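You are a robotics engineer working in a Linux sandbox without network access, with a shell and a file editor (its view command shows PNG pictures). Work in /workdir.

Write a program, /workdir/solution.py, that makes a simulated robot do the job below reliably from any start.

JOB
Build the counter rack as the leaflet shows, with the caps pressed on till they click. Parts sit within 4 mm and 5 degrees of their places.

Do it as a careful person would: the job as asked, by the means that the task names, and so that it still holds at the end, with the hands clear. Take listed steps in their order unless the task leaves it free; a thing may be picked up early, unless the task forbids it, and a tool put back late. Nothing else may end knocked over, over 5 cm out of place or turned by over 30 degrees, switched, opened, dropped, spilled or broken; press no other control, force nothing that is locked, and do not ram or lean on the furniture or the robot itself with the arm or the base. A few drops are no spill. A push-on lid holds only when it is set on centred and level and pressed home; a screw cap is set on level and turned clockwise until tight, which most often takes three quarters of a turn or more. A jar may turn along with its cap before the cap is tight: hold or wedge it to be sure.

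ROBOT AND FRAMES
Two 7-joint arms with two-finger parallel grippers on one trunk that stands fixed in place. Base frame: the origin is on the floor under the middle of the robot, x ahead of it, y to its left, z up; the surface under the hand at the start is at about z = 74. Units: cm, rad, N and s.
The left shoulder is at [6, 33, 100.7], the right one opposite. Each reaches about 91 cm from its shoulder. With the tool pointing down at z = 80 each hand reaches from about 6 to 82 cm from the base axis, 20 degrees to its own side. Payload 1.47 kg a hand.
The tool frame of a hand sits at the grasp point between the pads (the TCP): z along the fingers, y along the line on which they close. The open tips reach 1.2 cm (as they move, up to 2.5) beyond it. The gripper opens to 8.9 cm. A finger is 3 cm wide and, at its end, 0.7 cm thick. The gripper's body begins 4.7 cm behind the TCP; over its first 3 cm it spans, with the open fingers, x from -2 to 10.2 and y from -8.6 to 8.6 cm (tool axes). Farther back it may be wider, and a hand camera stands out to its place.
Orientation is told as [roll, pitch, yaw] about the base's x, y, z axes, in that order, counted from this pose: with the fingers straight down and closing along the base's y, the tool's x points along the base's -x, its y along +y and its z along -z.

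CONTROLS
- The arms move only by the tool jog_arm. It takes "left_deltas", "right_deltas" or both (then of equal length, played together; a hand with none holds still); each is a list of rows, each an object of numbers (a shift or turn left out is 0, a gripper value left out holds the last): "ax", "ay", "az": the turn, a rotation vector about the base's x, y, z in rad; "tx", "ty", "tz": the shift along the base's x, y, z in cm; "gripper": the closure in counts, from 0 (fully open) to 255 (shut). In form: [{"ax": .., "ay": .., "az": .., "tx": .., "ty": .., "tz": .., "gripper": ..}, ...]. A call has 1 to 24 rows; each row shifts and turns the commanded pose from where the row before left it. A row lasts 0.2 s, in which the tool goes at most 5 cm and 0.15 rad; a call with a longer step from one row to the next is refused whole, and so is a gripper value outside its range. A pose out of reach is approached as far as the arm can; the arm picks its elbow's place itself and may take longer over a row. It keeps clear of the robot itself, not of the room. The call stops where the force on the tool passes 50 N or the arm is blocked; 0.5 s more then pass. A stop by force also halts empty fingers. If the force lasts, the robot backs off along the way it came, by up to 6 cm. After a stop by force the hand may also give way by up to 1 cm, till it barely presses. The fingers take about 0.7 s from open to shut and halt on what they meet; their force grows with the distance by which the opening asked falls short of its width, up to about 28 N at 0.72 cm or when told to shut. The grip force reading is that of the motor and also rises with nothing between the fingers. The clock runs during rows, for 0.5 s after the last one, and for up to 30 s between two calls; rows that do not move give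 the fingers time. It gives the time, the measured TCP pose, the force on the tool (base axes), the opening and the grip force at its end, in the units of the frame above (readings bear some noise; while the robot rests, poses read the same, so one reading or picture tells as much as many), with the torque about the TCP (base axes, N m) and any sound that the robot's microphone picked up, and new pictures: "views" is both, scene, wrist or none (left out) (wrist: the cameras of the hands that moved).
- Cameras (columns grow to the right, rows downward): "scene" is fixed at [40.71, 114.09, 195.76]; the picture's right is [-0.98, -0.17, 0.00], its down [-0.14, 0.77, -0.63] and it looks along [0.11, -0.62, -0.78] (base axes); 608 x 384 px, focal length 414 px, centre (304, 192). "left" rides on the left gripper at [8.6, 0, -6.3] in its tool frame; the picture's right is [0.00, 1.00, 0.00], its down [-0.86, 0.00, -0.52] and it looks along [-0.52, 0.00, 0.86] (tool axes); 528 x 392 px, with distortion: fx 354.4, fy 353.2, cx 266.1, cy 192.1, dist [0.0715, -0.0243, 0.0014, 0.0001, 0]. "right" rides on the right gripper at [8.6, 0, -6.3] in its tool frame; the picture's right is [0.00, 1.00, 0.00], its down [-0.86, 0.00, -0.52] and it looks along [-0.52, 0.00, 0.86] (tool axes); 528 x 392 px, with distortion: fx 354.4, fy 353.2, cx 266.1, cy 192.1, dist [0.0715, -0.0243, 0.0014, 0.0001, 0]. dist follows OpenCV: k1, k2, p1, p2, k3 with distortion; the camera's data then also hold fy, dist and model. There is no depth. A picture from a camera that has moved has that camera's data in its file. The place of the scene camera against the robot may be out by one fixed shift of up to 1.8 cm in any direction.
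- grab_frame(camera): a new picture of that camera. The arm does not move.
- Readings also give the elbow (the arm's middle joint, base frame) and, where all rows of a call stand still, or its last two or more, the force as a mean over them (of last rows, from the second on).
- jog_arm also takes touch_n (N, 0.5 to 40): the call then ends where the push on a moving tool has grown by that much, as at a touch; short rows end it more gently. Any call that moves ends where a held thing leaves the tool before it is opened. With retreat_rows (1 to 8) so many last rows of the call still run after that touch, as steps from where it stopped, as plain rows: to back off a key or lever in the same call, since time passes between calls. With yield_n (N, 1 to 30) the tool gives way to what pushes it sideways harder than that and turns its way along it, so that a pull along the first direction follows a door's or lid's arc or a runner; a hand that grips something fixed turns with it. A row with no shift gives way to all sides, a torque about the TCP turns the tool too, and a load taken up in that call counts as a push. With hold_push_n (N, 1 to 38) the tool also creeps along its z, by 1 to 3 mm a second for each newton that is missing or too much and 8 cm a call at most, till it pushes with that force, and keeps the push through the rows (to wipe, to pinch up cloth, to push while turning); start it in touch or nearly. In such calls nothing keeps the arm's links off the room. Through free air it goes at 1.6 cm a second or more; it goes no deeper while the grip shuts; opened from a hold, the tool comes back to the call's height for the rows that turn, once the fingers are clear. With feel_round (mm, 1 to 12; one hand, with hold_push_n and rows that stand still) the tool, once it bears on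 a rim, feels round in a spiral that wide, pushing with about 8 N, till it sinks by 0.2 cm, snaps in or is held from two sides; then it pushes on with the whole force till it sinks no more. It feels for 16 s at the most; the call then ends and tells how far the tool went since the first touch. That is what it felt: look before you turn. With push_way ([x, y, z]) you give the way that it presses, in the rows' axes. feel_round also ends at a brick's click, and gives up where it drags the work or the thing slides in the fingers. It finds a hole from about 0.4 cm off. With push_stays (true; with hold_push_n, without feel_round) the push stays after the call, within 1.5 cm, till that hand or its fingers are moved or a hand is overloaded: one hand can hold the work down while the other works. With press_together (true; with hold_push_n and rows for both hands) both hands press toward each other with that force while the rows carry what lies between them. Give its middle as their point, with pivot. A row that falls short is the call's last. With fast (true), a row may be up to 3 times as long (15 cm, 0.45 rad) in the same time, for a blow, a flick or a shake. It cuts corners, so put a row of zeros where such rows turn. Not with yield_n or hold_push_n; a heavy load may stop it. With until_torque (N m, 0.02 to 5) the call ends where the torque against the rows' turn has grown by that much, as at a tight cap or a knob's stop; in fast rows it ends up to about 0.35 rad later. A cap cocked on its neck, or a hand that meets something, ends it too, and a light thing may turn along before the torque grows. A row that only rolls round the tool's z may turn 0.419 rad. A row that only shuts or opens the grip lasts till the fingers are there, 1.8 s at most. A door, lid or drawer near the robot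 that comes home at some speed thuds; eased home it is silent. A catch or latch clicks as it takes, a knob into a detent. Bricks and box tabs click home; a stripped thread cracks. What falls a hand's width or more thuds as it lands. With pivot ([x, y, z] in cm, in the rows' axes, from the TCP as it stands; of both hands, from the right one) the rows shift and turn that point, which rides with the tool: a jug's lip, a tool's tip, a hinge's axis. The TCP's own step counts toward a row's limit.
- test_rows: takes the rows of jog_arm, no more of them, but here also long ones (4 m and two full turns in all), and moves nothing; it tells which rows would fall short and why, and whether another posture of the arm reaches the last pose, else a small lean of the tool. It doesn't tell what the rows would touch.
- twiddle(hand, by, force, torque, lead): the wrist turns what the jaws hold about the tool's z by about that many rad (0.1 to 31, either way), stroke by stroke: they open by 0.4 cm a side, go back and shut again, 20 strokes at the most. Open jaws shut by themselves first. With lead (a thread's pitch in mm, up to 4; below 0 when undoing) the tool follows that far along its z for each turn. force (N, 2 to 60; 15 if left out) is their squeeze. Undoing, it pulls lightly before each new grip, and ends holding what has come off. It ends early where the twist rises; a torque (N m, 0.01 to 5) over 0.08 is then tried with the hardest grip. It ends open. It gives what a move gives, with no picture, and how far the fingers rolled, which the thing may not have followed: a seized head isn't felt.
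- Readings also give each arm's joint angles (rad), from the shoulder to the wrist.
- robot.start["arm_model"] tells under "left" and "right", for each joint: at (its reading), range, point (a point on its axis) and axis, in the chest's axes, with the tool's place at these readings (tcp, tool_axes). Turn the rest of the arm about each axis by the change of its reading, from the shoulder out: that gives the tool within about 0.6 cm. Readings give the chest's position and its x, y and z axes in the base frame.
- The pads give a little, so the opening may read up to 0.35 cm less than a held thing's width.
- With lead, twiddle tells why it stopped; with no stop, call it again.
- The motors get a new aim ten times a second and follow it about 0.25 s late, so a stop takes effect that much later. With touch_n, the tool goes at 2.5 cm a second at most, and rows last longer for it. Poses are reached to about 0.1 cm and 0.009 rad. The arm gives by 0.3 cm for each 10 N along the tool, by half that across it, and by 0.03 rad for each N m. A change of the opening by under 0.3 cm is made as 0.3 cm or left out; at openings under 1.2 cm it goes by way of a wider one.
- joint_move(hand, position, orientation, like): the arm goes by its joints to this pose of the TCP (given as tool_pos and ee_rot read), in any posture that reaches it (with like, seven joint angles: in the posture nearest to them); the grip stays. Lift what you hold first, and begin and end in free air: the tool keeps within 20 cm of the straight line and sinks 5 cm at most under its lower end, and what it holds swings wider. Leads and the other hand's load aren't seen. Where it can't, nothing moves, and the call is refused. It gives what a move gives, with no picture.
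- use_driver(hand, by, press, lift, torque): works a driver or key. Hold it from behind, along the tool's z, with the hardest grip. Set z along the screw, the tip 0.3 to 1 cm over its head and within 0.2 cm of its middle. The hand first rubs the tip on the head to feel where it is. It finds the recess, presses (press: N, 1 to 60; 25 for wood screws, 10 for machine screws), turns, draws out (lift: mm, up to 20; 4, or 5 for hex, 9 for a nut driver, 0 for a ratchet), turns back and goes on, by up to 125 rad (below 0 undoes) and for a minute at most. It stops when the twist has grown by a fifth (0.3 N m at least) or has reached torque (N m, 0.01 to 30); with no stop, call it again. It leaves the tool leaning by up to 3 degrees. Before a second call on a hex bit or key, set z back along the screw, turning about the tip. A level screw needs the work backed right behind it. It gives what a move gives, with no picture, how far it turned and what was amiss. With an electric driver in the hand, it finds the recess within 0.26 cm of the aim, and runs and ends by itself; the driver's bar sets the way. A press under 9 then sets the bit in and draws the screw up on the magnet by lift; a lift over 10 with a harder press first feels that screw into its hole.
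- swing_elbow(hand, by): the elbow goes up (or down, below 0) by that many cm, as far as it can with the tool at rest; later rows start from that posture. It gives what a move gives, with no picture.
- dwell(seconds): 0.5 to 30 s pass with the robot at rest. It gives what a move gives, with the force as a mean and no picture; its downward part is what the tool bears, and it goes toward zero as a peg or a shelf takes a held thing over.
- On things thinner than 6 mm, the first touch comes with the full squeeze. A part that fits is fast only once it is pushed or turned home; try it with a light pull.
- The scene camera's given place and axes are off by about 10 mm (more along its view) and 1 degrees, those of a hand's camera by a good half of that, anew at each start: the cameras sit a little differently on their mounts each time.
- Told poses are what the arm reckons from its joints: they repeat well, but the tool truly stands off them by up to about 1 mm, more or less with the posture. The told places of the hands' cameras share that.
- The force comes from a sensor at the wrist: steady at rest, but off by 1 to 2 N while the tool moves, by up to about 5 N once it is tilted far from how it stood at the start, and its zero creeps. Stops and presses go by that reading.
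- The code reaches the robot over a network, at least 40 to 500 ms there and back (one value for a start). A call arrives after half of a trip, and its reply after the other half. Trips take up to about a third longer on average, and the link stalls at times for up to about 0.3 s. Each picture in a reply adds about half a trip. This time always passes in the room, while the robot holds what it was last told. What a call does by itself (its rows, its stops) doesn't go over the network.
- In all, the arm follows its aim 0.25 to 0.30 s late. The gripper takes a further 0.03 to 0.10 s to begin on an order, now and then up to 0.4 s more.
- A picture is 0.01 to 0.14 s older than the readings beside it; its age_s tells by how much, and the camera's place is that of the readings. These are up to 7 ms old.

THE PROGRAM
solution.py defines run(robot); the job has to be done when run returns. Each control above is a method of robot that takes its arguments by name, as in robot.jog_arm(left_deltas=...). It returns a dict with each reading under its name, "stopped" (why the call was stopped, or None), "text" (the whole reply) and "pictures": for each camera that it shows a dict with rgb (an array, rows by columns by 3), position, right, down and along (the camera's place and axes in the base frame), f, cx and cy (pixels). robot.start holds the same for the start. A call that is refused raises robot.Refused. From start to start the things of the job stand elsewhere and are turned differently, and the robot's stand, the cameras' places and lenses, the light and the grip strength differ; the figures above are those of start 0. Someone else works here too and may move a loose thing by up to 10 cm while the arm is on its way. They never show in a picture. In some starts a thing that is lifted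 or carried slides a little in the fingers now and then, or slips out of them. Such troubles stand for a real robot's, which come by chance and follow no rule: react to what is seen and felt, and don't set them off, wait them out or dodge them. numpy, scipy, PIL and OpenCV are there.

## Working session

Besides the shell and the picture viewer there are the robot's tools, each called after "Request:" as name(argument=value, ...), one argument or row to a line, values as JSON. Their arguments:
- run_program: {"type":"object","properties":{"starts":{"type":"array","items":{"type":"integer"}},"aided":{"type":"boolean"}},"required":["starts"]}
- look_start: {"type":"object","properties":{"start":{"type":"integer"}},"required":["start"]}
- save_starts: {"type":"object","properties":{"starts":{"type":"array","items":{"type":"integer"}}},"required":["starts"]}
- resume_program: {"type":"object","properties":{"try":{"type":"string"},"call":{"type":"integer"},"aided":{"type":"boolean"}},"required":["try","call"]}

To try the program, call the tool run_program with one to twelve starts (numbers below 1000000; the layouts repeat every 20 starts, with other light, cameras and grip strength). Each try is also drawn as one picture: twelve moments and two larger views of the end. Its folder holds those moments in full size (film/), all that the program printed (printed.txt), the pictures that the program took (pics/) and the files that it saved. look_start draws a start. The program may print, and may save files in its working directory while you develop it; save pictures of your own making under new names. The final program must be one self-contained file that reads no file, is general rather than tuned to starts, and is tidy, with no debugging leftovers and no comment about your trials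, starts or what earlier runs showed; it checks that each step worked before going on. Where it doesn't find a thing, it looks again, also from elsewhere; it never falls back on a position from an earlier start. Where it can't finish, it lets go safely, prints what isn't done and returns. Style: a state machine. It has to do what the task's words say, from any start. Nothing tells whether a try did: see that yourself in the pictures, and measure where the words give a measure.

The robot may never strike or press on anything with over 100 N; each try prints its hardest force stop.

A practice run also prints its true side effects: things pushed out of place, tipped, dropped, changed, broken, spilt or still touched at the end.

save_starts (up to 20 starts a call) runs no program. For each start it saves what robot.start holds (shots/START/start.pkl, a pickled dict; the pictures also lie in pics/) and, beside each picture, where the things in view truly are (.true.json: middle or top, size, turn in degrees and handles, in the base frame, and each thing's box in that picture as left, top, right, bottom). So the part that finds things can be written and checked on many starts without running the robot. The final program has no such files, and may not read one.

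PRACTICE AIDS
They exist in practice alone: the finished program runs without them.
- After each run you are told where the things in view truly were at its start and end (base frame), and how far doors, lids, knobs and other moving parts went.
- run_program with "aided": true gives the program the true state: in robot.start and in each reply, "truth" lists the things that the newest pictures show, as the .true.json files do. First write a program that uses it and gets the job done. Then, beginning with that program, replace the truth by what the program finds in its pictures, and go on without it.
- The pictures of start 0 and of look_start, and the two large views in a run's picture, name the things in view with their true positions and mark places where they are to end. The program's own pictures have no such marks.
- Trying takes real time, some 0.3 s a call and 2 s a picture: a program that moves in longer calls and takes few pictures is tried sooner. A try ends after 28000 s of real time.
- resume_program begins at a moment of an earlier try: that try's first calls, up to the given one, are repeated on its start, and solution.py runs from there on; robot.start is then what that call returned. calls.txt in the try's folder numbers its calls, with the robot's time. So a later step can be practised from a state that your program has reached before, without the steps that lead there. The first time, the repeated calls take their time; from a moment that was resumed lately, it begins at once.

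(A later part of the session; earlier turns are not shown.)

```bash
cd /workdir && cat dev/src/50_collision.py dev/src/55_motion.py dev/src/60_robot.py
```

```text
# --------------------------------------------------------------------------------------
# Distances between the robot and the things round it
# --------------------------------------------------------------------------------------

FAR = 4.0
Solid = namedtuple("Solid", "centres axes halves")


def solid(frame, boxes):
    """Boxes given in a frame, as centres, axes and half sizes in the parent frame."""
    return Solid(apply(frame, boxes.mean(2)), np.broadcast_to(frame[:3, :3], (len(boxes), 3, 3)),
                 np.diff(boxes)[..., 0] / 2)


def merged(solids):
    return Solid(*(np.concatenate(column) for column in zip(solid(pose(), np.zeros((0, 3, 2))), *solids)))


def grown(boxes, margin):
    return boxes + (-margin, margin)


def point_gaps(points, things):
    """Distance from each point to each box."""
    local = points @ things.axes.transpose(1, 0, 2).reshape(3, -1) - np.einsum("mi,mij->mj", things.centres, things.axes).ravel()
    return norm(np.maximum(np.abs(local) - things.halves.ravel(), 0).reshape(len(points), len(things.halves), 3))


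def near(things, points, reach):
    """The boxes that may come within reach of the points."""
    extent = np.einsum("mij,mj->mi", np.abs(things.axes), things.halves) + reach
    keep = ((things.centres + extent > points.min(0)) & (things.centres - extent < points.max(0))).all(1)
    return Solid(*(column[keep] for column in things))


def box_gaps(a, b):
    """Separation of boxes, pair by pair, along the best of their fifteen axes."""
    relative = a.axes.transpose(0, 2, 1) @ b.axes
    size = np.abs(relative)
    offset = np.einsum("nij,ni->nj", a.axes, b.centres - a.centres)
    gap = np.maximum((np.abs(offset) - a.halves - np.einsum("nij,nj->ni", size, b.halves)).max(1),
                     (np.abs(np.einsum("nij,ni->nj", relative, offset)) - b.halves
                      - np.einsum("nij,ni->nj", size, a.halves)).max(1))
    one, two = [1, 2, 0], [2, 0, 1]
    apart = (np.abs(offset[:, two, None] * relative[:, one] - offset[:, one, None] * relative[:, two])
             - a.halves[:, one, None] * size[:, two] - a.halves[:, two, None] * size[:, one]
             - b.halves[:, None, one] * size[:, :, two] - b.halves[:, None, two] * size[:, :, one])
    length = np.sqrt(np.maximum(1 - size ** 2, 1e-9))
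    return np.maximum(gap, np.where(length > 0.02, apart / length, -FAR).max((1, 2)))


def table_gaps(frames, body):
    """For each frame, how high over the table it carries the body's lowest corner."""
    depth = dot(np.abs(np.einsum("nj,bjk->nbk", frames[:, 2, :3], body.axes)), body.halves)
    return (frames[:, 2, :3] @ body.centres.T - depth).min(1) + frames[:, 2, 3] - TABLE


def body_gaps(frames, body, things):
    """For each frame, the least distance from the body's boxes, carried by it, to the things."""
    if len(frames) > 200 or not len(frames):
        return np.concatenate([np.zeros(0), *(body_gaps(frames[k:k + 200], body, things) for k in range(0, len(frames), 200))])
    centres = np.einsum("nij,bj->nbi", frames[:, :3, :3], body.centres) + frames[:, None, :3, 3]
    gaps, radii = np.full(len(frames), FAR), norm(body.halves)
    things = near(things, centres.reshape(-1, 3), radii.max() + FAR)
    if len(things.centres):
        rough = point_gaps(centres.reshape(-1, 3), things).reshape(len(frames), len(radii), -1)
        limit = np.minimum(gaps, (rough - body.halves.min(1)[:, None]).min((1, 2)))
        n, b, m = np.nonzero(rough - radii[:, None] < np.maximum(limit, 0)[:, None, None])
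        own = Solid(centres[n, b], frames[n, :3, :3] @ body.axes[b], body.halves[b])
        np.minimum.at(gaps, n, box_gaps(own, Solid(*(column[m] for column in things))))
    return gaps


def hand_boxes(opening, widest=None):
    return np.vstack([grown(PALM, 0.25), finger_boxes(opening, widest)])


def hand_solid(opening, widest=None):
    return solid(pose(), hand_boxes(opening, widest))


LINK_RADII = np.array([10.0, 7.5, 7.0, 7.0, 7.0, 7.0, 7.0, 6.3, 5.5, 5.0, 4.6, 4.8, 5.0, 5.2, 4.4, 4.4, 4.6, 5.2])
MOVING_BALLS, FORE_BALLS, BODY_BALLS = slice(2, None), slice(9, None), slice(0, 12)


def link_balls(points, axes, tools):
    """Centres of balls that enclose the arm from the shoulder to the gripper's flange."""
    shoulder, elbow, wrist, hinge = points[:, 0], points[:, 3], points[:, 4], axes[:, 5]
    upper = axes[:, 2] * dot(axes[:, 2], elbow - shoulder)[:, None]
    fore = axes[:, 4] * dot(axes[:, 4], wrist - elbow)[:, None]
    tcp, approach = tools[:, :3, 3], tools[:, :3, 2]
    return np.stack([shoulder, shoulder + 0.3 * upper, shoulder + 0.55 * upper, shoulder + 0.8 * upper,
                     elbow + 4 * axes[:, 3], elbow - 4 * axes[:, 3], (elbow + wrist) / 2 - 0.41 * fore,
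                     wrist - 0.72 * fore, wrist - 0.56 * fore, wrist - 0.41 * fore - 2 * hinge,
                     wrist - 0.28 * fore - 5 * hinge, wrist - 0.14 * fore - 7 * hinge, wrist - 7 * hinge, wrist,
                     tcp - 18 * approach, tcp - 22 * approach, tcp - 26.5 * approach,
                     (wrist + tcp - 23.5 * approach) / 2], 1)


class Space:
    """The room as one arm meets it: the table, the things, the trunk and the other arm."""

    ARM_MARGIN = 0.7

    def __init__(self, kinematics, things, balls, radii):
        self.kinematics, self.things, self.balls, self.radii = kinematics, things, balls, radii

    def hand_gaps(self, tools, body):
        return np.minimum(body_gaps(tools, body, self.things), table_gaps(tools, body))

    def arm_gaps(self, joints, body):
        """Least distance of the arm from everything, and of the hand and its load from the robot."""
        gaps = [self.batch_gaps(joints[k:k + 200], body) for k in range(0, len(joints), 200)]
        return np.concatenate([np.zeros(0), *gaps])

    def batch_gaps(self, joints, body):
        points, axes, tools = self.kinematics.frames(joints)
        centres = link_balls(points, axes, tools)
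        moving, radii = centres[:, MOVING_BALLS], LINK_RADII[MOVING_BALLS] + self.ARM_MARGIN
        gaps = np.minimum(FAR, (moving[..., 2] - radii).min(1) - TABLE)
        things = near(self.things, moving.reshape(-1, 3), radii.max() + FAR)
        if len(things.centres):
            apart = point_gaps(moving.reshape(-1, 3), things).min(1).reshape(len(tools), -1)
            gaps = np.minimum(gaps, (apart - radii).min(1))
        apart = cdist(moving.reshape(-1, 3), self.balls) - self.radii
        gaps = np.minimum(gaps, (apart.min(1).reshape(len(tools), -1) - radii).min(1))
        folded = norm(centres[:, FORE_BALLS, None] - centres[:, None, :2]) - LINK_RADII[:2]
        gaps = np.minimum(gaps, (folded.min(2) - LINK_RADII[FORE_BALLS]).min(1))
        others = np.concatenate([np.broadcast_to(self.balls, (len(tools),) + self.balls.shape), centres[:, BODY_BALLS]], 1)
        local = (others - tools[:, None, :3, 3]) @ tools[:, :3, :3]
        reach = np.r_[self.radii, LINK_RADII[BODY_BALLS]]
        posture, ball = np.nonzero(norm(local) - reach < (norm(body.centres) + norm(body.halves)).max() + FAR)
        np.minimum.at(gaps, posture, point_gaps(local[posture, ball], body).min(1) - reach[ball])
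        return gaps

    def gaps(self, joints, body):
        return np.minimum(self.arm_gaps(joints, body), self.hand_gaps(self.kinematics.frames(joints)[2], body))
# --------------------------------------------------------------------------------------
# Postures and paths
# --------------------------------------------------------------------------------------

LEVERS = np.array([70.0, 70.0, 50.0, 50.0, 32.0, 32.0, 14.0])
JOINT_COSTS = np.array([0.35, 0.35, 0.3, 0.2, 0.25, 0.2, 0.12])
Reach = namedtuple("Reach", "costs joints")


def discomfort(kinematics, joints):
    """Cost of a posture: a low elbow, a stretched arm or a joint near its limit."""
    points = kinematics.frames(joints)[0]
    stretch = norm(points[:, 4] - points[:, 0]) - kinematics.upper - kinematics.fore
    return (0.04 * (kinematics.upper + points[:, 0, 2] - points[:, 3, 2]) + 1.2 * ramp(stretch, -3.0, 0.0)
            + 1.5 * (1 - ramp(kinematics.slack(joints), 0.1, 0.5)) + 0.3 * ramp(np.abs(joints[:, [0, 2]]), 1.5, 3.0).sum(1))


def best_of_each(index, costs, count):
    """Positions of the cheapest few entries for each value of the index."""
    order = np.lexsort((costs, index))
    order = order[np.isfinite(costs[order])]
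    rank = np.arange(len(order)) - np.searchsorted(index[order], index[order])
    return order[rank < count]


def follow_paths(space, paths, anchor, body, joints):
    """From the postures at the anchors of the paths: the least gap on the way, and the first posture."""
    kinematics, gaps = space.kinematics, np.full(len(joints), FAR)
    for steps in (range(anchor + 1, paths.shape[1]), range(anchor - 1, -1, -1)):
        now = joints
        for step in steps:
            before, (now, short) = now, kinematics.follow(now, paths[:, step], 4)
            failed = (short > 0.05) | (kinematics.slack(now) < 0.1) | (np.abs(now - before).max(1) > 0.9)
            gaps = np.where(failed, -FAR, np.minimum(gaps, space.arm_gaps(now, body)))
    return gaps, now


def reach_along(space, paths, body, present, wanted=None, anchor=-1):
    """For each path of tool poses, its cost and the posture to begin it in.

    The postures are sought at one pose of the path, the anchor, and followed to both of its ends.
    The cheapest are tried first and, where none of them will do, some of all the others.
    """
    kinematics, anchor = space.kinematics, anchor % paths.shape[1]
    wanted = np.arange(len(paths)) if wanted is None else np.nonzero(wanted)[0]
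    result = Reach(np.full(len(paths), np.inf), np.zeros((len(paths), 7)))
    index, joints = kinematics.solve(paths[wanted, anchor], 48)
    index, costs = wanted[index], discomfort(kinematics, joints) + np.abs(joints - present) @ JOINT_COSTS
    untried = np.ones(len(index), bool)
    for spread in (1.5, 30.0):
        untried &= np.isinf(result.costs[index])
        keep = best_of_each(index, np.where(untried, costs + spread * np.random.default_rng(0).random(len(costs)), np.inf), 10)
        untried[keep] = False
        gaps = space.arm_gaps(joints[keep], body)
        roomy = best_of_each(index[keep], np.where(gaps > 0.3, costs[keep] - 0.3 * gaps, np.inf), 3)
        keep, gaps = keep[roomy], gaps[roomy]
        if len(keep):
            on_the_way, first = follow_paths(space, paths[index[keep]], anchor, body, joints[keep])
            gaps = np.minimum(gaps, on_the_way)
            totals = np.where(gaps > 0.3, costs[keep] + 0.3 * (FAR - gaps), np.inf)
            best = best_of_each(index[keep], totals, 1)
            result.costs[index[keep[best]]], result.joints[index[keep[best]]] = totals[best], first[best]
    return result


def postures_between(a, b, spacing=2.5):
    return np.linspace(a, b, int(norm((b - a) * LEVERS) / spacing) + 2)


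def find_path(space, body, start, goal, clearance, limits):
    """Postures that lead from start to goal by straight moves of the joints, or None.

    The path keeps its clearance, except near an end that has less. The limits are the least x and
    the greatest distance to either side that the hand may have.
    """
    kinematics, ends, random = space.kinematics, np.array([start, goal]), np.random.default_rng(1)

    def room(joints):
        x, y = kinematics.frames(joints)[2][:, :2, 3].T
        return np.min([space.gaps(joints, body), x - limits[0], limits[1] - np.abs(y)], 0)

    at_ends = room(ends)

    def clear(joints):
        allowed = at_ends - 0.3 + 0.08 * cdist(joints * LEVERS, ends * LEVERS)
        return room(joints) >= np.minimum(clearance, allowed.min(1))

    def edge_clear(a, b):
        joints = postures_between(a, b)
        return clear(joints[::5]).all() and clear(joints).all()

    if edge_clear(start, goal):
        return [goal]
    nodes, known = ends, {(0, 1): False}
    for spread, stray in ((0.05, 0.0), (0.25, 0.0), (0.1, 8.0), (0.5, 4.0), (0.9, 0.0)):
        line = start + np.clip(random.uniform(-0.3, 1.3, (60, 1)), 0, 1) * (goal - start)
        lifts = random.uniform(0, 1, (60, 1)) * random.uniform((-12, -8, 4), (4, 8, 24), (60, 3)) + random.normal(0, stray, (60, 3))
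        fresh = kinematics.follow(line, shifted(kinematics.frames(line)[2], lifts))[0] + random.normal(0, spread, (60, 7))
        fresh = np.clip(fresh, kinematics.low + 0.15, kinematics.high - 0.15)
        nodes = np.vstack([nodes, fresh[clear(fresh)]])
        weights = cdist(nodes * LEVERS, nodes * LEVERS) + 25.0
        for (a, b), free in known.items():
            weights[a, b] = weights[b, a] = weights[a, b] if free else np.inf
        for _ in range(70):
            lengths, previous = dijkstra(weights, indices=1, return_predecessors=True)
            if not np.isfinite(lengths[0]):
                break
            route = [0]
            while route[-1] != 1:
                route.append(previous[route[-1]])
            for a, b in itertools.pairwise(route):
                edge = (min(a, b), max(a, b))
                if edge not in known:
                    known[edge] = edge_clear(nodes[a], nodes[b])
                if not known[edge]:
                    weights[a, b] = weights[b, a] = np.inf
                    break
            else:
                return list(nodes[route[1:]])
    return None


def short_moves(kinematics, start, goal, longest):
    """The straight move of the joints, cut into pieces that each keep the tool near its own line."""
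    places = kinematics.frames(np.linspace(start, goal, 15))[2][:, :3, 3]
    astray = norm(places - np.linspace(places[0], places[-1], 15)).max()
    sink = min(places[0, 2], places[-1, 2]) - places[:, 2].min()
    if astray < 12 and sink < 3 and np.abs(goal - start).max() < longest:
        return [goal]
    middle = (start + goal) / 2
    return short_moves(kinematics, start, middle, longest) + short_moves(kinematics, middle, goal, longest)
# --------------------------------------------------------------------------------------
# The robot and what it believes about the room
# --------------------------------------------------------------------------------------

ROW_KEYS = ("tx", "ty", "tz", "ax", "ay", "az")
IN_FRONT, OVER_TABLE = (18.0, 120.0), (33.0, 64.0)
BEHIND = np.array([span((-40, -9), 24, (60, 220)), span((-60, -24), 200, (60, 220))])
UNSEEN = np.array([span((24, 110), 220, (TABLE, 97.0)), span((82, 110), 220, (TABLE, 102.0))])


class Setback(Exception):
    """A step did not work; the state machine decides what to try next."""


class Refusal(Setback):
    """The robot would not carry out a call."""


class Lost(Exception):
    """A part is not where it was believed to be."""

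    def __init__(self, part, why):
        super().__init__(f"the {part.shape.name} {why}")
        self.part = part


class Arm:
    """One arm: its readings, its load and the calls that move it."""

    def __init__(self, cell, name, kinematics):
        self.cell, self.name, self.kinematics = cell, name, kinematics
        self.side = np.sign(kinematics.shoulder[1])
        self.camera = Camera()
        self.aim = pose()
        self.load = self.grip = self.pinch = None
        self.way_back = []

    def read(self, reply):
        rotation = Rotation.from_euler("xyz", reply[f"{self.name}_ee_rot"]).as_matrix() @ TOOL_DOWN
        self.tool = pose(reply[f"{self.name}_tool_pos"], rotation)
        self.joints = np.array(reply[f"{self.name}_joint angles"])
        self.force = np.array(reply[f"{self.name}_contact_force"])
        self.opening = float(np.clip(reply[f"{self.name}_opening"], 0, FULL_OPENING))
        shift, spin = difference(self.aim, self.tool)
        if norm(shift) > 0.4 or norm(spin) > 0.03:
            self.aim = self.tool
        if self.load:
            self.load.frame = self.tool @ self.grip

    def hold(self, part, frame):
        """Notes that the part is in the fingers, at this frame."""
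        if self.load is not part:
            self.load, self.pinch = part, self.opening
        self.grip, part.frame = inverse(self.tool) @ frame, frame

    @property
    def other(self):
        return next(arm for arm in self.cell.arms if arm is not self)

    @property
    def body(self):
        """The hand with its load, in the tool frame."""
        return merged([hand_solid(self.opening)] + ([solid(self.grip, self.load.shape.hull)] if self.load else []))

    @property
    def balls(self):
        return link_balls(*self.kinematics.frames(self.joints))[0]

    def play_rows(self, rows, **options):
        return self.cell.call("jog_arm", **{f"{self.name}_deltas": rows}, **options)

    def jog(self, target, touch=5.0, step=1.0):
        """Feels its way along a straight line; tells whether it got to the end without a touch."""
        start = self.aim
        shift, spin = difference(start, target)
        count = math.ceil(max(norm(shift) / step, norm(spin) / (0.04 * step)) - 0.01)
        for first in range(0, count, 24):
            rows = [dict(zip(ROW_KEYS, map(float, np.r_[shift, spin] / count)))] * min(24, count - first)
            self.aim = between(start, target, (first + len(rows)) / count)
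            if self.play_rows(rows, touch_n=touch)["stopped"]:
                self.aim = self.tool
                return False
        return True

    def press_down(self, force, **options):
        self.play_rows([{}] * 8, hold_push_n=force, push_way=[0.0, 0.0, -1.0], **options)
        self.aim = self.tool

    def advance(self, target):
        """Jogs one step further into a tight place, and notes the way back."""
        self.way_back.append(self.aim)
        return self.jog(target)

    def withdraw(self):
        """Goes back to free air by the way that has been noted."""
        while self.way_back:
            self.jog(self.way_back.pop(), touch=15.0, step=2.0)

    def set_opening(self, opening):
        self.play_rows([{"gripper": int(np.clip(round(255 * (1 - opening / FULL_OPENING)), 0, 255))}])

    def let_go(self, room):
        self.load = None
        self.set_opening(self.opening + room)

    def travel(self, goal):
        """Goes to a posture through free air."""
        if np.abs(goal - self.joints).max() < 0.02:
            return
        space, body = self.cell.space(self), self.body
        for clearance in (2.8, 1.2):
            path = find_path(space, body, self.joints, goal, clearance, OVER_TABLE if self.load else IN_FRONT)
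            if path:
                break
        else:
            raise Setback(f"there is no free path for the {self.name} arm")
        for posture in path:
            for piece in short_moves(self.kinematics, self.joints, posture, 1.5 if self.load else 2.6):
                self.move_joints(piece)

    def move_joints(self, posture):
        """One straight move of the joints; if it is refused, the same move in two halves."""
        tool = self.kinematics.forward(posture)
        angles = Rotation.from_matrix(tool[:3, :3] @ TOOL_DOWN).as_euler("xyz")
        try:
            reply = self.cell.call("joint_move", hand=self.name, position=tool[:3, 3].tolist(),
                                   orientation=angles.tolist(), like=posture.tolist())
        except Refusal:
            if np.abs(posture - self.joints).max() < 0.1:
                raise
            for half in ((self.joints + posture) / 2, posture):
                self.move_joints(half)
            return
        if reply["stopped"] or np.abs(self.joints - posture).max() > 0.35:
            raise Setback(f"the {self.name} arm did not get to its posture")
        self.aim = tool

    def look(self):
        picture = self.cell.call("grab_frame", camera=self.name)["pictures"][self.name]
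        return View(picture, self.camera, self.cell.robot_blockers(self))


class Cell:
    """The two arms and the things that they know of."""

    def __init__(self, robot):
        self.robot = robot
        chest = pose(robot.start["chest position"], np.array(robot.start["chest axes"]).T)
        self.arms = [Arm(self, name, Kinematics(robot.start["arm_model"][name], chest)) for name in ("left", "right")]
        self.columns = np.array([arm.kinematics.shoulder - k * 6 * Z for arm in self.arms for k in range(2, 5)])
        self.parts = []
        self.unseen = [UNSEEN]
        self.click_heard = False
        self.random = np.random.default_rng(0)
        for arm in self.arms:
            arm.read(robot.start)

    def call(self, control, **arguments):
        try:
            reply = getattr(self.robot, control)(**arguments)
        except self.robot.Refused as refusal:
            raise Refusal(f"{control} was refused: {refusal}") from None
        for arm in self.arms:
            if f"{arm.name}_tool_pos" in reply:
                arm.read(reply)
        self.click_heard |= any(sound in reply["text"] for sound in ("snap", "click"))
        for arm in self.arms:
            if arm.load and (arm.opening < 0.5 * arm.pinch or f"({arm.name} hand): the held thing left" in reply["text"]):
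                raise Lost(arm.load, "slipped out of the fingers")
        return reply

    @property
    def rack(self):
        """The parts that are in their places, beginning with the plinth."""
        return [part for part in self.parts if part.done]

    @property
    def free_arms(self):
        return [arm for arm in self.arms if not arm.load]

    def blockers(self, but=None):
        return [part.blocker for part in self.parts if part is not but]

    def space(self, arm, without=(), extra=(), postures=None):
        """What the arm has to keep clear of, with the other arm in the given postures or as it stands."""
        other = arm.other
        parts = [part for part in [*self.parts, *extra] if part is not arm.load and part not in without]
        solids = [solid(*part.blocker) for part in parts] + [solid(pose(), boxes) for boxes in (BEHIND, *self.unseen)]
        balls, radii = [self.columns, other.kinematics.shoulder], [np.full(len(self.columns), 6.5), LINK_RADII[:1]]
        for posture in [other.joints] if postures is None else postures:
            frames = other.kinematics.frames(posture)
            solids.append(solid(frames[2][0], hand_boxes(other.opening)))
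            if other.load and other.load not in without:
                solids.append(solid(frames[2][0] @ other.grip, other.load.shape.hull))
            balls.append(link_balls(*frames)[0])
            radii.append(LINK_RADII)
        return Space(arm.kinematics, merged(solids), np.vstack(balls), np.concatenate(radii))

    def robot_blockers(self, arm):
        """The parts of the robot that may hide something from the arm's camera."""
        cubes = arm.other.balls[:, :, None] + 0.85 * LINK_RADII[:, None, None] * (-1, 1)
        return [(arm.tool, grown(finger_boxes(arm.opening)[:8], 0.1)),
                (arm.other.tool, hand_boxes(arm.other.opening)), (pose(), cubes)]


def viewing_tools(eyes, targets, rolls, dip=0.0):
    """Tool poses that put the camera at each eye, looking at its target, for several rolls.

    With a dip, the target shows so far above the picture's middle, away from the fingers.
    """
    along = unit(np.atleast_2d(targets - eyes))[:, None]
    level = unit(cross(along, unit(Z + 0.01 * X)))
    angles = 2 * math.pi * np.arange(rolls)[:, None] / rolls
    right = np.cos(angles) * level + np.sin(angles) * cross(along, level)
    axes = np.stack([right, cross(along, right), np.broadcast_to(along, right.shape)], -1)
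    return (pose(np.atleast_2d(eyes)[:, None], axes @ turn(-dip * X)) @ inverse(CAMERA)).reshape(-1, 4, 4)


def go_to_best(arm, tools, costs=0.0, coming=()):
    """Takes the arm to the cheapest of the tool poses that it can get to; tells whether it did.

    It stays out of the postures that the other arm is coming to.
    """
    space, body = arm.cell.space(arm, postures=[arm.other.joints, *coming]), arm.body
    reach = reach_along(space, tools[:, None], body, arm.joints, space.hand_gaps(tools, body) > 2.5)
    total = reach.costs + costs
    for best in np.argsort(total)[:3]:
        if np.isfinite(total[best]):
            try:
                arm.travel(reach.joints[best])
                return True
            except Setback:
                continue
    return False


def park(arm, coming=()):
    """Takes the arm out of the other one's way."""
    random = arm.cell.random
    spots = random.uniform((34, 38, 108), (50, 58, 124), (24, 3)) * (1, arm.side, 1)
    rotations = turn(np.outer(random.uniform(-math.pi, math.pi, len(spots)), Z)) @ (arm.tool[:3, :3] if arm.load else TOOL_DOWN)
    go_to_best(arm, pose(spots, rotations), coming=coming)


def postures_along(arm, first, tools):
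    postures = [first]
    for tool in tools:
        postures.append(arm.kinematics.follow(postures[-1], tool[None], 6)[0][0])
    return postures


def go_to_start(arm, postures):
    """Takes the arm to the first of the postures, once the other arm has made room for all of them."""
    other = arm.other
    crossed = other.tool[1, 3] * other.side < -5.0
    if crossed or arm.cell.space(other, postures=postures).gaps(other.joints[None], other.body)[0] < 1.0:
        park(other, postures)
    try:
        arm.travel(postures[0])
    except Setback:
        park(other, postures)
        arm.travel(postures[0])
```

```bash
cd /workdir && cat dev/src/30_parts.py dev/src/35_hand.py dev/src/62_grasps.py dev/src/64_places.py
```

```text
# --------------------------------------------------------------------------------------
# The parts, as unions of boxes
# --------------------------------------------------------------------------------------

TABLE = 74.0
BLUE, DARK, WOOD, LIGHT, COOL = range(5)
CORNERS = np.array(list(itertools.product((-1.0, 1.0), repeat=3)))


def span(x, y, z):
    """A box from its extent along each axis: a (low, high) pair, or a width about zero."""
    return [(-v / 2, v / 2) if np.isscalar(v) else (min(v), max(v)) for v in (x, y, z)]


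def walls(outer, inner, z, centre=(0.0, 0.0)):
    """Four boxes round a rectangular opening."""
    (ox, oy), (ix, iy) = np.broadcast_to(outer, 2) / 2, np.broadcast_to(inner, 2) / 2
    boxes = [span((s * ix, s * ox), 2 * oy, z) for s in (-1, 1)] + [span(2 * ix, (s * iy, s * oy), z) for s in (-1, 1)]
    return list(np.array(boxes) + np.array([*centre, 0.0])[:, None])


def box_corners(boxes):
    return boxes.mean(2)[:, None] + CORNERS * np.diff(boxes)[:, None, :, 0] / 2


def box_edges(box):
    """Points along each edge, the normals of its two faces and, for points meant for near views alone, their spacing."""
    for axis, sides in itertools.product(range(3), np.ndindex(2, 2)):
        length = box[axis, 1] - box[axis, 0]
        if length > 0.45:
            count = 3 * int(np.clip(round(2.2 * math.sqrt(length) + 0.3 * length), 2, 18))
            line, faces = np.empty((count, 3)), np.zeros((2, 3))
            line[:, axis] = box[axis, 0] + length * (np.arange(count) + 0.5) / count
            for k, side in enumerate(sides):
                other = (axis + 1 + k) % 3
                line[:, other], faces[k, other] = box[other, side], 2 * side - 1
            yield line, faces, np.where(np.arange(count) % 3 == 1, np.inf, length / count)


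def quarter_turns(*axes_and_counts):
    """Rotations by so many quarter turns about each axis."""
    return [turn(axis * count * math.pi / 2) for axis, counts in axes_and_counts for count in counts]


class Shape:
    """Boxes to look at, coarser boxes to keep clear of, and sample points on the edges.

    Turns in symmetry leave the shape as it is; turns in alike leave it much the same to look at.
    """

    def __init__(self, name, colour, boxes, hull=None, bevel=0.0, slots=(), hollow=None, symmetry=(), alike=()):
        self.name, self.colour, self.bevel = name, colour, bevel
        self.boxes = np.array(boxes, float)
        self.hull = self.boxes if hull is None else np.array(hull, float)
        self.bounds = np.stack([self.boxes[:, :, 0].min(0), self.boxes[:, :, 1].max(0)], -1)
        self.middle = Z * self.bounds[2].mean()
        self.corners = box_corners(self.hull).reshape(-1, 3)
        self.symmetry, self.alike = ([pose(self.middle - rotation @ self.middle, rotation) for rotation in (np.eye(3), *turns)]
                                     for turns in (symmetry, alike))
        samples = [*self.edge_samples(), *self.crease_samples(hollow), *self.slot_samples(slots)]
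        self.points, self.normals, self.owner, self.spacing = (np.array(column) for column in zip(*samples))
        self.printed = self.owner < 0
        self.tangents = cross(self.normals[:, 0], self.normals[:, 1])

    def contains(self, points):
        inside = (points[:, None] > self.boxes[..., 0]) & (points[:, None] < self.boxes[..., 1])
        return inside.all(2).any(1)

    def edge_samples(self):
        """Points on the outward edges of the union, with the normals of the two faces there."""
        for number, box in enumerate(self.boxes):
            for line, faces, spacings in box_edges(box):
                probes = [faces[0] + faces[1], faces[0] - faces[1], faces[1] - faces[0]]
                for k in np.nonzero(~np.any([self.contains(line + 0.02 * probe) for probe in probes], 0))[0]:
                    yield line[k], faces, number, spacings[k]

    @staticmethod
    def crease_samples(hollow):
        """Points on the inward edges of a hollow that is open at the top."""
        for line, faces, spacings in box_edges(np.array(hollow)) if hollow else ():
            if faces[:, 2].max() < 1:
                yield from ((point, -faces, 0, spacing) for point, spacing in zip(line, spacings))

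    def resting(self, frame, height):
        """The frame, raised or lowered until the shape's lowest corner is at the height."""
        return shifted(frame, Z * (height - apply(frame, self.corners)[:, 2].min()))

    @staticmethod
    def slot_samples(slots):
        """Points round the dark slots, with the face's normal and the way out of the slot."""
        for centre, way in itertools.product(slots, (X, -X, Z, -Z)):
            yield centre + way * (0.2, 0, 0.5), np.array([Y * np.sign(centre[1]), way]), -1, np.inf


HALF_TURNS = quarter_turns((Z, [2]))

PLATE, SOCKET_TOP = 1.2, 3.8
SOCKETS = [(x, y) for x in (-13.5, 13.5) for y in (-6.5, 6.5)]
PLINTH = Shape(
    "plinth", DARK,
    [span(32, 18, (0, PLATE))]
    + [b for s in SOCKETS for b in walls(2.9, 2.1, (PLATE, 3.55), s) + walls(2.9, 2.5, (3.55, SOCKET_TOP), s)],
    hull=[span(32, 18, (0, PLATE))] + [span((x - 1.45, x + 1.45), (y - 1.45, y + 1.45), (PLATE, SOCKET_TOP))
                                       for x, y in SOCKETS],
    bevel=0.04, symmetry=HALF_TURNS)

POST, POST_HEIGHT = 2.0, 21.5
POCKET_FLOORS, POCKET_DEPTH = (5.1, 15.6), 2.8
UPRIGHT = Shape(
    "upright", LIGHT,
    [span(POST, POST, (0, POST_HEIGHT - 0.15)), span(1.7, 1.7, (POST_HEIGHT - 0.15, POST_HEIGHT))]
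    + [span((1, 2.4), 0.86, (z - 0.5, z)) for z in POCKET_FLOORS]
    + [span((1, 2.4), (s * 0.43, s * 0.84), (z - 0.5, z + 2.55)) for z in POCKET_FLOORS for s in (-1, 1)]
    + [span((1, 2.2), (s * 0.68, s * 0.84), (z + 2.55, z + POCKET_DEPTH)) for z in POCKET_FLOORS for s in (-1, 1)],
    hull=[span(POST, POST, (0, POST_HEIGHT))] + [span((1, 2.4), 1.7, (z - 0.5, z + POCKET_DEPTH)) for z in POCKET_FLOORS],
    slots=[np.array([x, y, 4.6 + 2.7 * k]) for x in (-0.37, 0.37) for y in (-1, 1) for k in range(6)],
    alike=quarter_turns((Z, [1, 2, 3]), (X, [2]), (Y, [2]), (unit(X + Y), [2]), (unit(X - Y), [2])))

TONGUE_DROP, BEAM_TOP = 0.9, 1.1
BEAM = Shape(
    "beam", BLUE,
    [span(21.95, 1.4, 2 * BEAM_TOP)] + [span((s * 10.975, s * 12.4), 0.8, (-TONGUE_DROP, BEAM_TOP)) for s in (-1, 1)],
    bevel=0.04, symmetry=HALF_TURNS, alike=quarter_turns((X, [1, 2, 3])))

RIB, DECK_TOP = 0.7, 2.8
DECK_TRAY = [span(21.6, 14.4, (RIB, RIB + 0.3))] + walls((21.6, 14.4), (21.0, 13.8), (RIB + 0.3, DECK_TOP))
DECK = Shape(
    "deck", COOL, DECK_TRAY + [span(20, (s * 5.25, s * 5.65), (0, RIB)) for s in (-1, 1)],
    hull=DECK_TRAY + [span(20, 11.3, (0, RIB))], hollow=span(21.0, 13.8, (RIB + 0.3, DECK_TOP)), bevel=0.12,
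    symmetry=HALF_TURNS, alike=quarter_turns((X, [2])))

CAP_WIDTH, CAP_HEIGHT, CAP_DEPTH = 2.7, 1.8, 1.3
CAP = Shape(
    "cap", DARK,
    [span(CAP_WIDTH, CAP_WIDTH, (CAP_DEPTH, CAP_HEIGHT))] + walls(CAP_WIDTH, 2.1, (0, CAP_DEPTH)),
    hull=[span(CAP_WIDTH, CAP_WIDTH, (0, CAP_HEIGHT))], bevel=0.08,
    symmetry=quarter_turns((Z, [1, 2, 3])), alike=quarter_turns((X, [1, 2, 3]), (Y, [1, 3])))
CAP_FLIP = pose(CAP_HEIGHT * Z, turn(math.pi * X))

HOLDER_CUPS = (-9.6, -3.2, 3.2, 9.6)
HOLDER = Shape(
    "holder", WOOD,
    [span(25, 7, (0, 0.7))] + [b for x in HOLDER_CUPS for b in walls(3.8, 2.3, (0.7, 3), (x, 0))],
    hull=[span(25, 7, (0, 0.7))] + [span((x - 1.9, x + 1.9), 3.8, (0.7, 3)) for x in HOLDER_CUPS], symmetry=HALF_TURNS)

LEAFLET_LEAN = turn(-54 * DEG * Y)
LEAFLET = Shape(
    "leaflet", LIGHT, [span(12, 42, 0.3)],
    hull=[span((-6, 27), 42.4, 0.3), span((1, 9), 42.4, (-8, 0)), span((9, 27), 42.4, (-12, 0))])

BAR = Shape("bar", LIGHT, [span(POST, POST, (0, POST_HEIGHT))])


class Part:
    """A thing in the room, where it is believed to be."""

    def __init__(self, shape, frame, done=False):
        self.shape, self.frame, self.done = shape, frame, done

    @property
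    def level(self):
        """Whether it rests squarely on the table."""
        return np.abs(self.frame[2, :3]).max() > 0.99999 and abs(apply(self.frame, self.shape.corners)[:, 2].min() - TABLE) < 0.01

    @property
    def centre(self):
        return apply(self.frame, self.shape.middle)

    @property
    def blocker(self):
        return self.frame, self.shape.hull
# --------------------------------------------------------------------------------------
# The hand, as boxes in the tool frame
# --------------------------------------------------------------------------------------

FULL_OPENING = 8.89
CAMERA = pose((8.6, 0, -6.3), np.stack([Y, cross(unit((-0.5175, 0, 0.8557)), Y), unit((-0.5175, 0, 0.8557))], 1))
PALM = np.array([span((-2.4, 2.8), 10.5, (-8.0, -4.6)), span((-3.8, 3.8), 10.5, (-18.0, -8.0)),
                 span((-5.9, -3.3), 3.6, (-13.2, -8.3)), span((7.3, 11.2), 2.8, (-10.9, -6.2)),
                 span((3.6, 7.6), 1.2, (-13.5, -9.3))])


def tip_reach(opening):
    """How far the finger tips stand beyond the grasp point."""
    return math.sqrt(5.5 ** 2 - (opening / 2 - 0.9) ** 2) - 3.0


def finger_boxes(opening, widest=None):
    """Tips, fingers and knuckles, over the whole travel between two openings."""
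    widest = opening if widest is None else widest
    inner, outer = opening / 2, widest / 2
    far, near = tip_reach(opening), tip_reach(widest)
    elbow = 0.65 * widest / FULL_OPENING
    pieces = [(2.0, 0.72, (near - 0.8, far)), (2.9, 1.05, (near - 1.5, far - 0.5)),
              (3.2, 1.45, (near - 4.2, far - 1.3)), (2.9, 2.7, (near - 5.6, far - 3.9)),
              (2.0, 5.2 - 1.3 * elbow, (near - 7.6 - 4.6 * elbow, far - 5.3))]
    return np.array([span(width, (s * inner, s * (outer + thick)), z) for width, thick, z in pieces for s in (-1, 1)])
# --------------------------------------------------------------------------------------
# Grasps, as tool poses in the part's frame
# --------------------------------------------------------------------------------------

Grasps = namedtuple("Grasps", "tools widths costs askew")
FINGER_ROOM = 1.1
HAND_BALLS = np.array([(0, 0, 0.5, 3.0), (0, 3.5, -4.5, 3.4), (0, -3.5, -4.5, 3.4), (0, 0, -10.5, 5.8),
                       (0, 0, -17, 5.8), (9.2, 0, -8.5, 3.6), (0, 0, -26, 8.5)])


def backed(tools, distance):
    """The tool poses, drawn back along their fingers."""
    return shifted(tools, -distance * tools[..., :3, 2])


def pinches(shape, centres, closing, width, depths, cost=0.0, askew=False, angles=range(0, 360, 15)):
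    """Grasps that close along one line round the centres, with the tips so deep beyond them."""
    first = -Z if abs(closing[2]) < 0.5 else Y
    tools, costs = [], []
    for centre, depth, angle, sign in itertools.product(np.array(centres, float), depths, angles, (1, -1)):
        approach = math.cos(angle * DEG) * first + math.sin(angle * DEG) * cross(closing, first)
        tools.append(pose(centre + approach * (depth - tip_reach(width)), axes_from(approach, sign * closing)))
        costs.append(cost + 0.1 * norm(centre - shape.middle) + 0.8 * (max(depths) - depth))
    tools, hand, part = np.array(tools), hand_solid(width + 0.4, width + FINGER_ROOM), solid(pose(), shape.hull)
    free = np.min([body_gaps(backed(tools, distance), hand, part) for distance in (0, 2, 4)], 0) > 0.15
    return Grasps(tools[free], np.full(free.sum(), width), np.array(costs)[free], np.full(free.sum(), askew))


def corner_pinches(shape, centres, width, depths):
    """Grasps on a square part that are turned against its faces, for where the arm can do no better."""
    return [pinches(shape, centres, heading((quarter + angle) * DEG),
                    round(width * math.sqrt(2) * math.cos((45 - abs(angle)) * DEG), 2), depths,
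                    cost=1.0 + abs(angle) / 15, askew=True, angles=range(-90, 91, 15))
            for quarter in (0, 90) for angle in (-30, -15, 15, 30, 45)]


@cache
def grasps_of(shape):
    if shape is UPRIGHT:
        along = [(0, 0, z) for z in (2.5, 6.3, 9.8, 11.5, 13.2, 16.5, 20.2)]
        groups = [pinches(shape, along, closing, POST, (0.55, 1.5)) for closing in (X, Y)]
        groups += corner_pinches(shape, [(0, 0, 11.5), (0, 0, 20.2)], POST, (1.8,))
    elif shape is BEAM:
        along = [(x, 0, 0) for x in range(-8, 9, 2)]
        angles = [side + tilt for side in (0, 180) for tilt in range(-60, 61, 15)]
        groups = [pinches(shape, along, Y, 1.4, (0.0, 0.75), angles=angles),
                  pinches(shape, along, Y, 1.4, (-0.35,), cost=3.0, angles=range(-30, 31, 15)),
                  pinches(shape, along, Z, 2.2, (0.35, 0.9), cost=0.8, angles=angles)]
    elif shape is DECK:
        angles, depths = range(-60, 61, 10), (0.3, 0.65, 0.95)
        groups = [pinches(shape, [(x, y, 2.2) for x in (-4, -2, 0, 2, 4) for y in (-7.05, 7.05)], Y, 0.3, depths, angles=angles),
                  pinches(shape, [(x, y, 2.2) for x in (-10.65, 10.65) for y in (-2, 0, 2)], X, 0.3, depths, 3.0, angles=angles)]
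        groups = [group._replace(costs=group.costs + 0.3 * np.abs(dot(group.tools[:, :2, 3], cross(group.tools[:, :3, 1], Z)[:, :2])))
                  for group in groups]
    else:
        centre = [(0, 0, 1.0)]
        groups = [pinches(shape, centre, closing, CAP_WIDTH, (-0.1, 0.3, 0.7)) for closing in (X, Y)]
        groups += corner_pinches(shape, centre, CAP_WIDTH, (0.3, 0.7))
    return Grasps(*(np.concatenate(column) for column in zip(*groups)))


@cache
def twins_of(shape):
    """For each turn that leaves the shape as it is, which grasp each grasp turns into."""
    tools = grasps_of(shape).tools
    return np.array([cdist((symmetry @ tools).reshape(-1, 16), tools.reshape(-1, 16)).argmin(1) for symmetry in shape.symmetry])


def crowding(first, second):
    """Cost of having one hand at each of the first tool poses and the other at each of the second."""
    one, two = (HAND_BALLS[:, :3] @ np.swapaxes(tools[:, :3, :3], 1, 2) + tools[:, None, :3, 3] for tools in (first, second))
    gaps = np.full((len(first), len(second)), FAR)
    for a, b in np.ndindex(len(HAND_BALLS), len(HAND_BALLS)):
        np.minimum(gaps, cdist(one[:, a], two[:, b]) - HAND_BALLS[a, 3] - HAND_BALLS[b, 3], out=gaps)
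    spread = ramp(cdist(one[:, -1], two[:, -1]), 20.0, 42.0)
    return np.where(gaps > 0.2, 0.25 * (FAR - gaps) + 2.0 * (1 - spread), np.inf).astype(np.float32)


@cache
def crowding_of(shape):
    return crowding(grasps_of(shape).tools, grasps_of(shape).tools)
# --------------------------------------------------------------------------------------
# The places of the parts in the rack, and the way into each
# --------------------------------------------------------------------------------------

RACK_TOP = TABLE + PLATE + POST_HEIGHT
Step = namedtuple("Step", "frame look", defaults=(False,))


def level_frame(position, along):
    return pose(position, turn(yaw_of(along) * Z))


def raised(frame, height):
    return shifted(frame, height * Z)


class Place:
    """Where a part belongs. Its goal follows from where the things that bear it really are.

    The way in is a list of the part's frames that ends right over the goal. The hand leaves by
    drawing back along its fingers and then, where it would stand among the uprights, by rising.
    """

    shape, drops, draw_back, rise_to = None, (0.0,), 8.0, 0.0

    def __init__(self, name, bearers):
        self.name, self.bearers, self.part = name, bearers, None

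    @property
    def frame(self):
        return self.part.frame if self.part else self.goal()

    def fill(self, part):
        self.part, part.done, part.frame = part, True, self.goal()

    def vacate(self):
        self.part.done, self.part = False, None

    def goal(self):
        raise NotImplementedError

    def way_in(self, goal):
        raise NotImplementedError

    def key_points(self):
        """Points of the part at which it has to fit, in its own frame."""
        return self.shape.corners

    def confined(self, frame):
        """The part's frame as it is seen, held to what the place allows."""
        return frame

    def misfit(self, frame, aim):
        return norm(apply(frame, self.key_points()) - apply(aim, self.key_points())).max()


class Base(Place):
    shape = PLINTH


class Socket(Place):
    shape = UPRIGHT

    def __init__(self, name, base, x, y):
        super().__init__(name, [base])
        self.seat = level_frame((x, y, PLATE), -x * X)

    def goal(self):
        return self.bearers[0].frame @ self.seat

    def way_in(self, goal):
        return [Step(raised(goal, 9.5)), Step(raised(goal, 6.0), look=True)]

    def key_points(self):
        return np.array([(0, 0, 0.0), (0, 0, 8.0), (2.0, 0, 4.0)])


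class Pockets(Place):
    """A beam has only 2 mm of play between its uprights, so it is swung in between them end by end."""

    shape, drops, draw_back, rise_to = BEAM, (0.0, 0.4, 0.8, 1.2), 4.0, RACK_TOP + 5.0

    def __init__(self, name, sockets, floor):
        super().__init__(name, sockets)
        self.floor = floor

    def goal(self):
        a, b = (apply(socket.frame, (POST / 2, 0, self.floor + TONGUE_DROP)) for socket in self.bearers)
        return level_frame((a + b) / 2, b - a)

    def way_in(self, goal):
        along, over = goal[:3, 0], raised(goal, POCKET_DEPTH + 0.8)
        side = -np.sign(goal[0, 1])
        aside = side * goal[:3, 1]
        swung = turned(over, -side * 6.5 * DEG * Z, apply(over, 12.4 * X))
        beside = shifted(swung, 2.6 * aside - 0.6 * along)
        return [Step(raised(beside, RACK_TOP + 4.0 - beside[2, 3])), Step(beside, look=True),
                Step(shifted(swung, -0.6 * along)), Step(shifted(swung, 0.22 * along)),
                Step(shifted(over, 0.22 * along)), Step(over)]

    def key_points(self):
        return np.array([(-12.0, 0, 0), (12.0, 0, 0)])

    def confined(self, frame):
        """Between its uprights, the beam's ends are hard to see, but it cannot be off along its length."""
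        goal = self.goal()
        along, aside, over = apply(inverse(goal), frame[:3, 3])
        return shifted(frame, (np.clip(along, -0.15, 0.15) - along) * goal[:3, 0]) if abs(aside) < 1.0 and over < 5.0 else frame


class Shelf(Place):
    shape, draw_back, rise_to = DECK, 4.0, RACK_TOP + 5.0

    def __init__(self, name, beams, sockets):
        super().__init__(name, [*beams, *sockets])

    def goal(self):
        beams, posts = (np.array([place.frame for place in group]) for group in (self.bearers[:2], self.bearers[2:]))
        along = unit(beams[0, :3, 0] + np.sign(beams[0, :3, 0] @ beams[1, :3, 0]) * beams[1, :3, 0])
        centre = beams[:, :3, 3].mean(0) + (BEAM_TOP - RIB) * Z
        between_posts = (posts[:, :3, 3] + posts[:, :3, 2] * (centre[2] - posts[:, 2:3, 3])).mean(0)
        return level_frame(centre + along * ((between_posts - centre) @ along), along)

    def way_in(self, goal):
        over_pockets = TABLE + PLATE + POCKET_FLOORS[1] + POCKET_DEPTH + 0.2 - goal[2, 3]
        last = [Step(raised(goal, 1.6), look=True)] if over_pockets > 3 else []
        return [Step(raised(goal, RACK_TOP + 4.5 - goal[2, 3]), look=True), Step(raised(goal, over_pockets), look=True), *last]

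    def key_points(self):
        return np.array([(x, y, RIB) for x in (-10.5, 10.5) for y in (-6.0, 6.0)])


class PostTop(Place):
    shape, draw_back, clicked, presses = CAP, 7.0, False, 0

    def vacate(self):
        super().vacate()
        self.clicked, self.presses = False, 0

    def goal(self):
        return self.bearers[0].frame @ pose((POST_HEIGHT - CAP_DEPTH) * Z)

    def way_in(self, goal):
        return [Step(raised(goal, 6.0)), Step(raised(goal, CAP_DEPTH + 0.8), look=True)]


class Spot(Place):
    """A free spot on the table."""

    drops = (0.0, 0.3, 0.6, 1.0)

    def __init__(self, shape, frame):
        super().__init__("table", [])
        self.shape, self.rest = shape, frame

    def fill(self, part):
        part.frame = self.rest

    def goal(self):
        return self.rest

    def way_in(self, goal):
        return [Step(raised(goal, 6.0), look=True), Step(raised(goal, 1.5))]


def rack_places(plinth):
    """The places in the order of the leaflet's steps. Within a step the far side comes first."""
    base = Base("plinth", [])
    base.part = plinth
    far, left = np.sign(plinth.frame[0, 1]), np.sign(plinth.frame[1, 0])
    rows = {name: [Socket(f"{name} {end} upright", base, 13.5 * left * x, 6.5 * far * y) for end, x in (("left", 1), ("right", -1))]
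            for name, y in (("far", 1), ("near", -1))}
    sockets = [*rows["far"], *rows["near"]]
    places = list(sockets)
    for level, floor in zip(("lower", "upper"), POCKET_FLOORS):
        beams = [Pockets(f"{level} {name} beam", row, floor) for name, row in rows.items()]
        places += [*beams, Shelf(f"{level} deck", beams, sockets)]
    return places + [PostTop(f"cap of the {socket.name}", [socket]) for socket in sockets]
```

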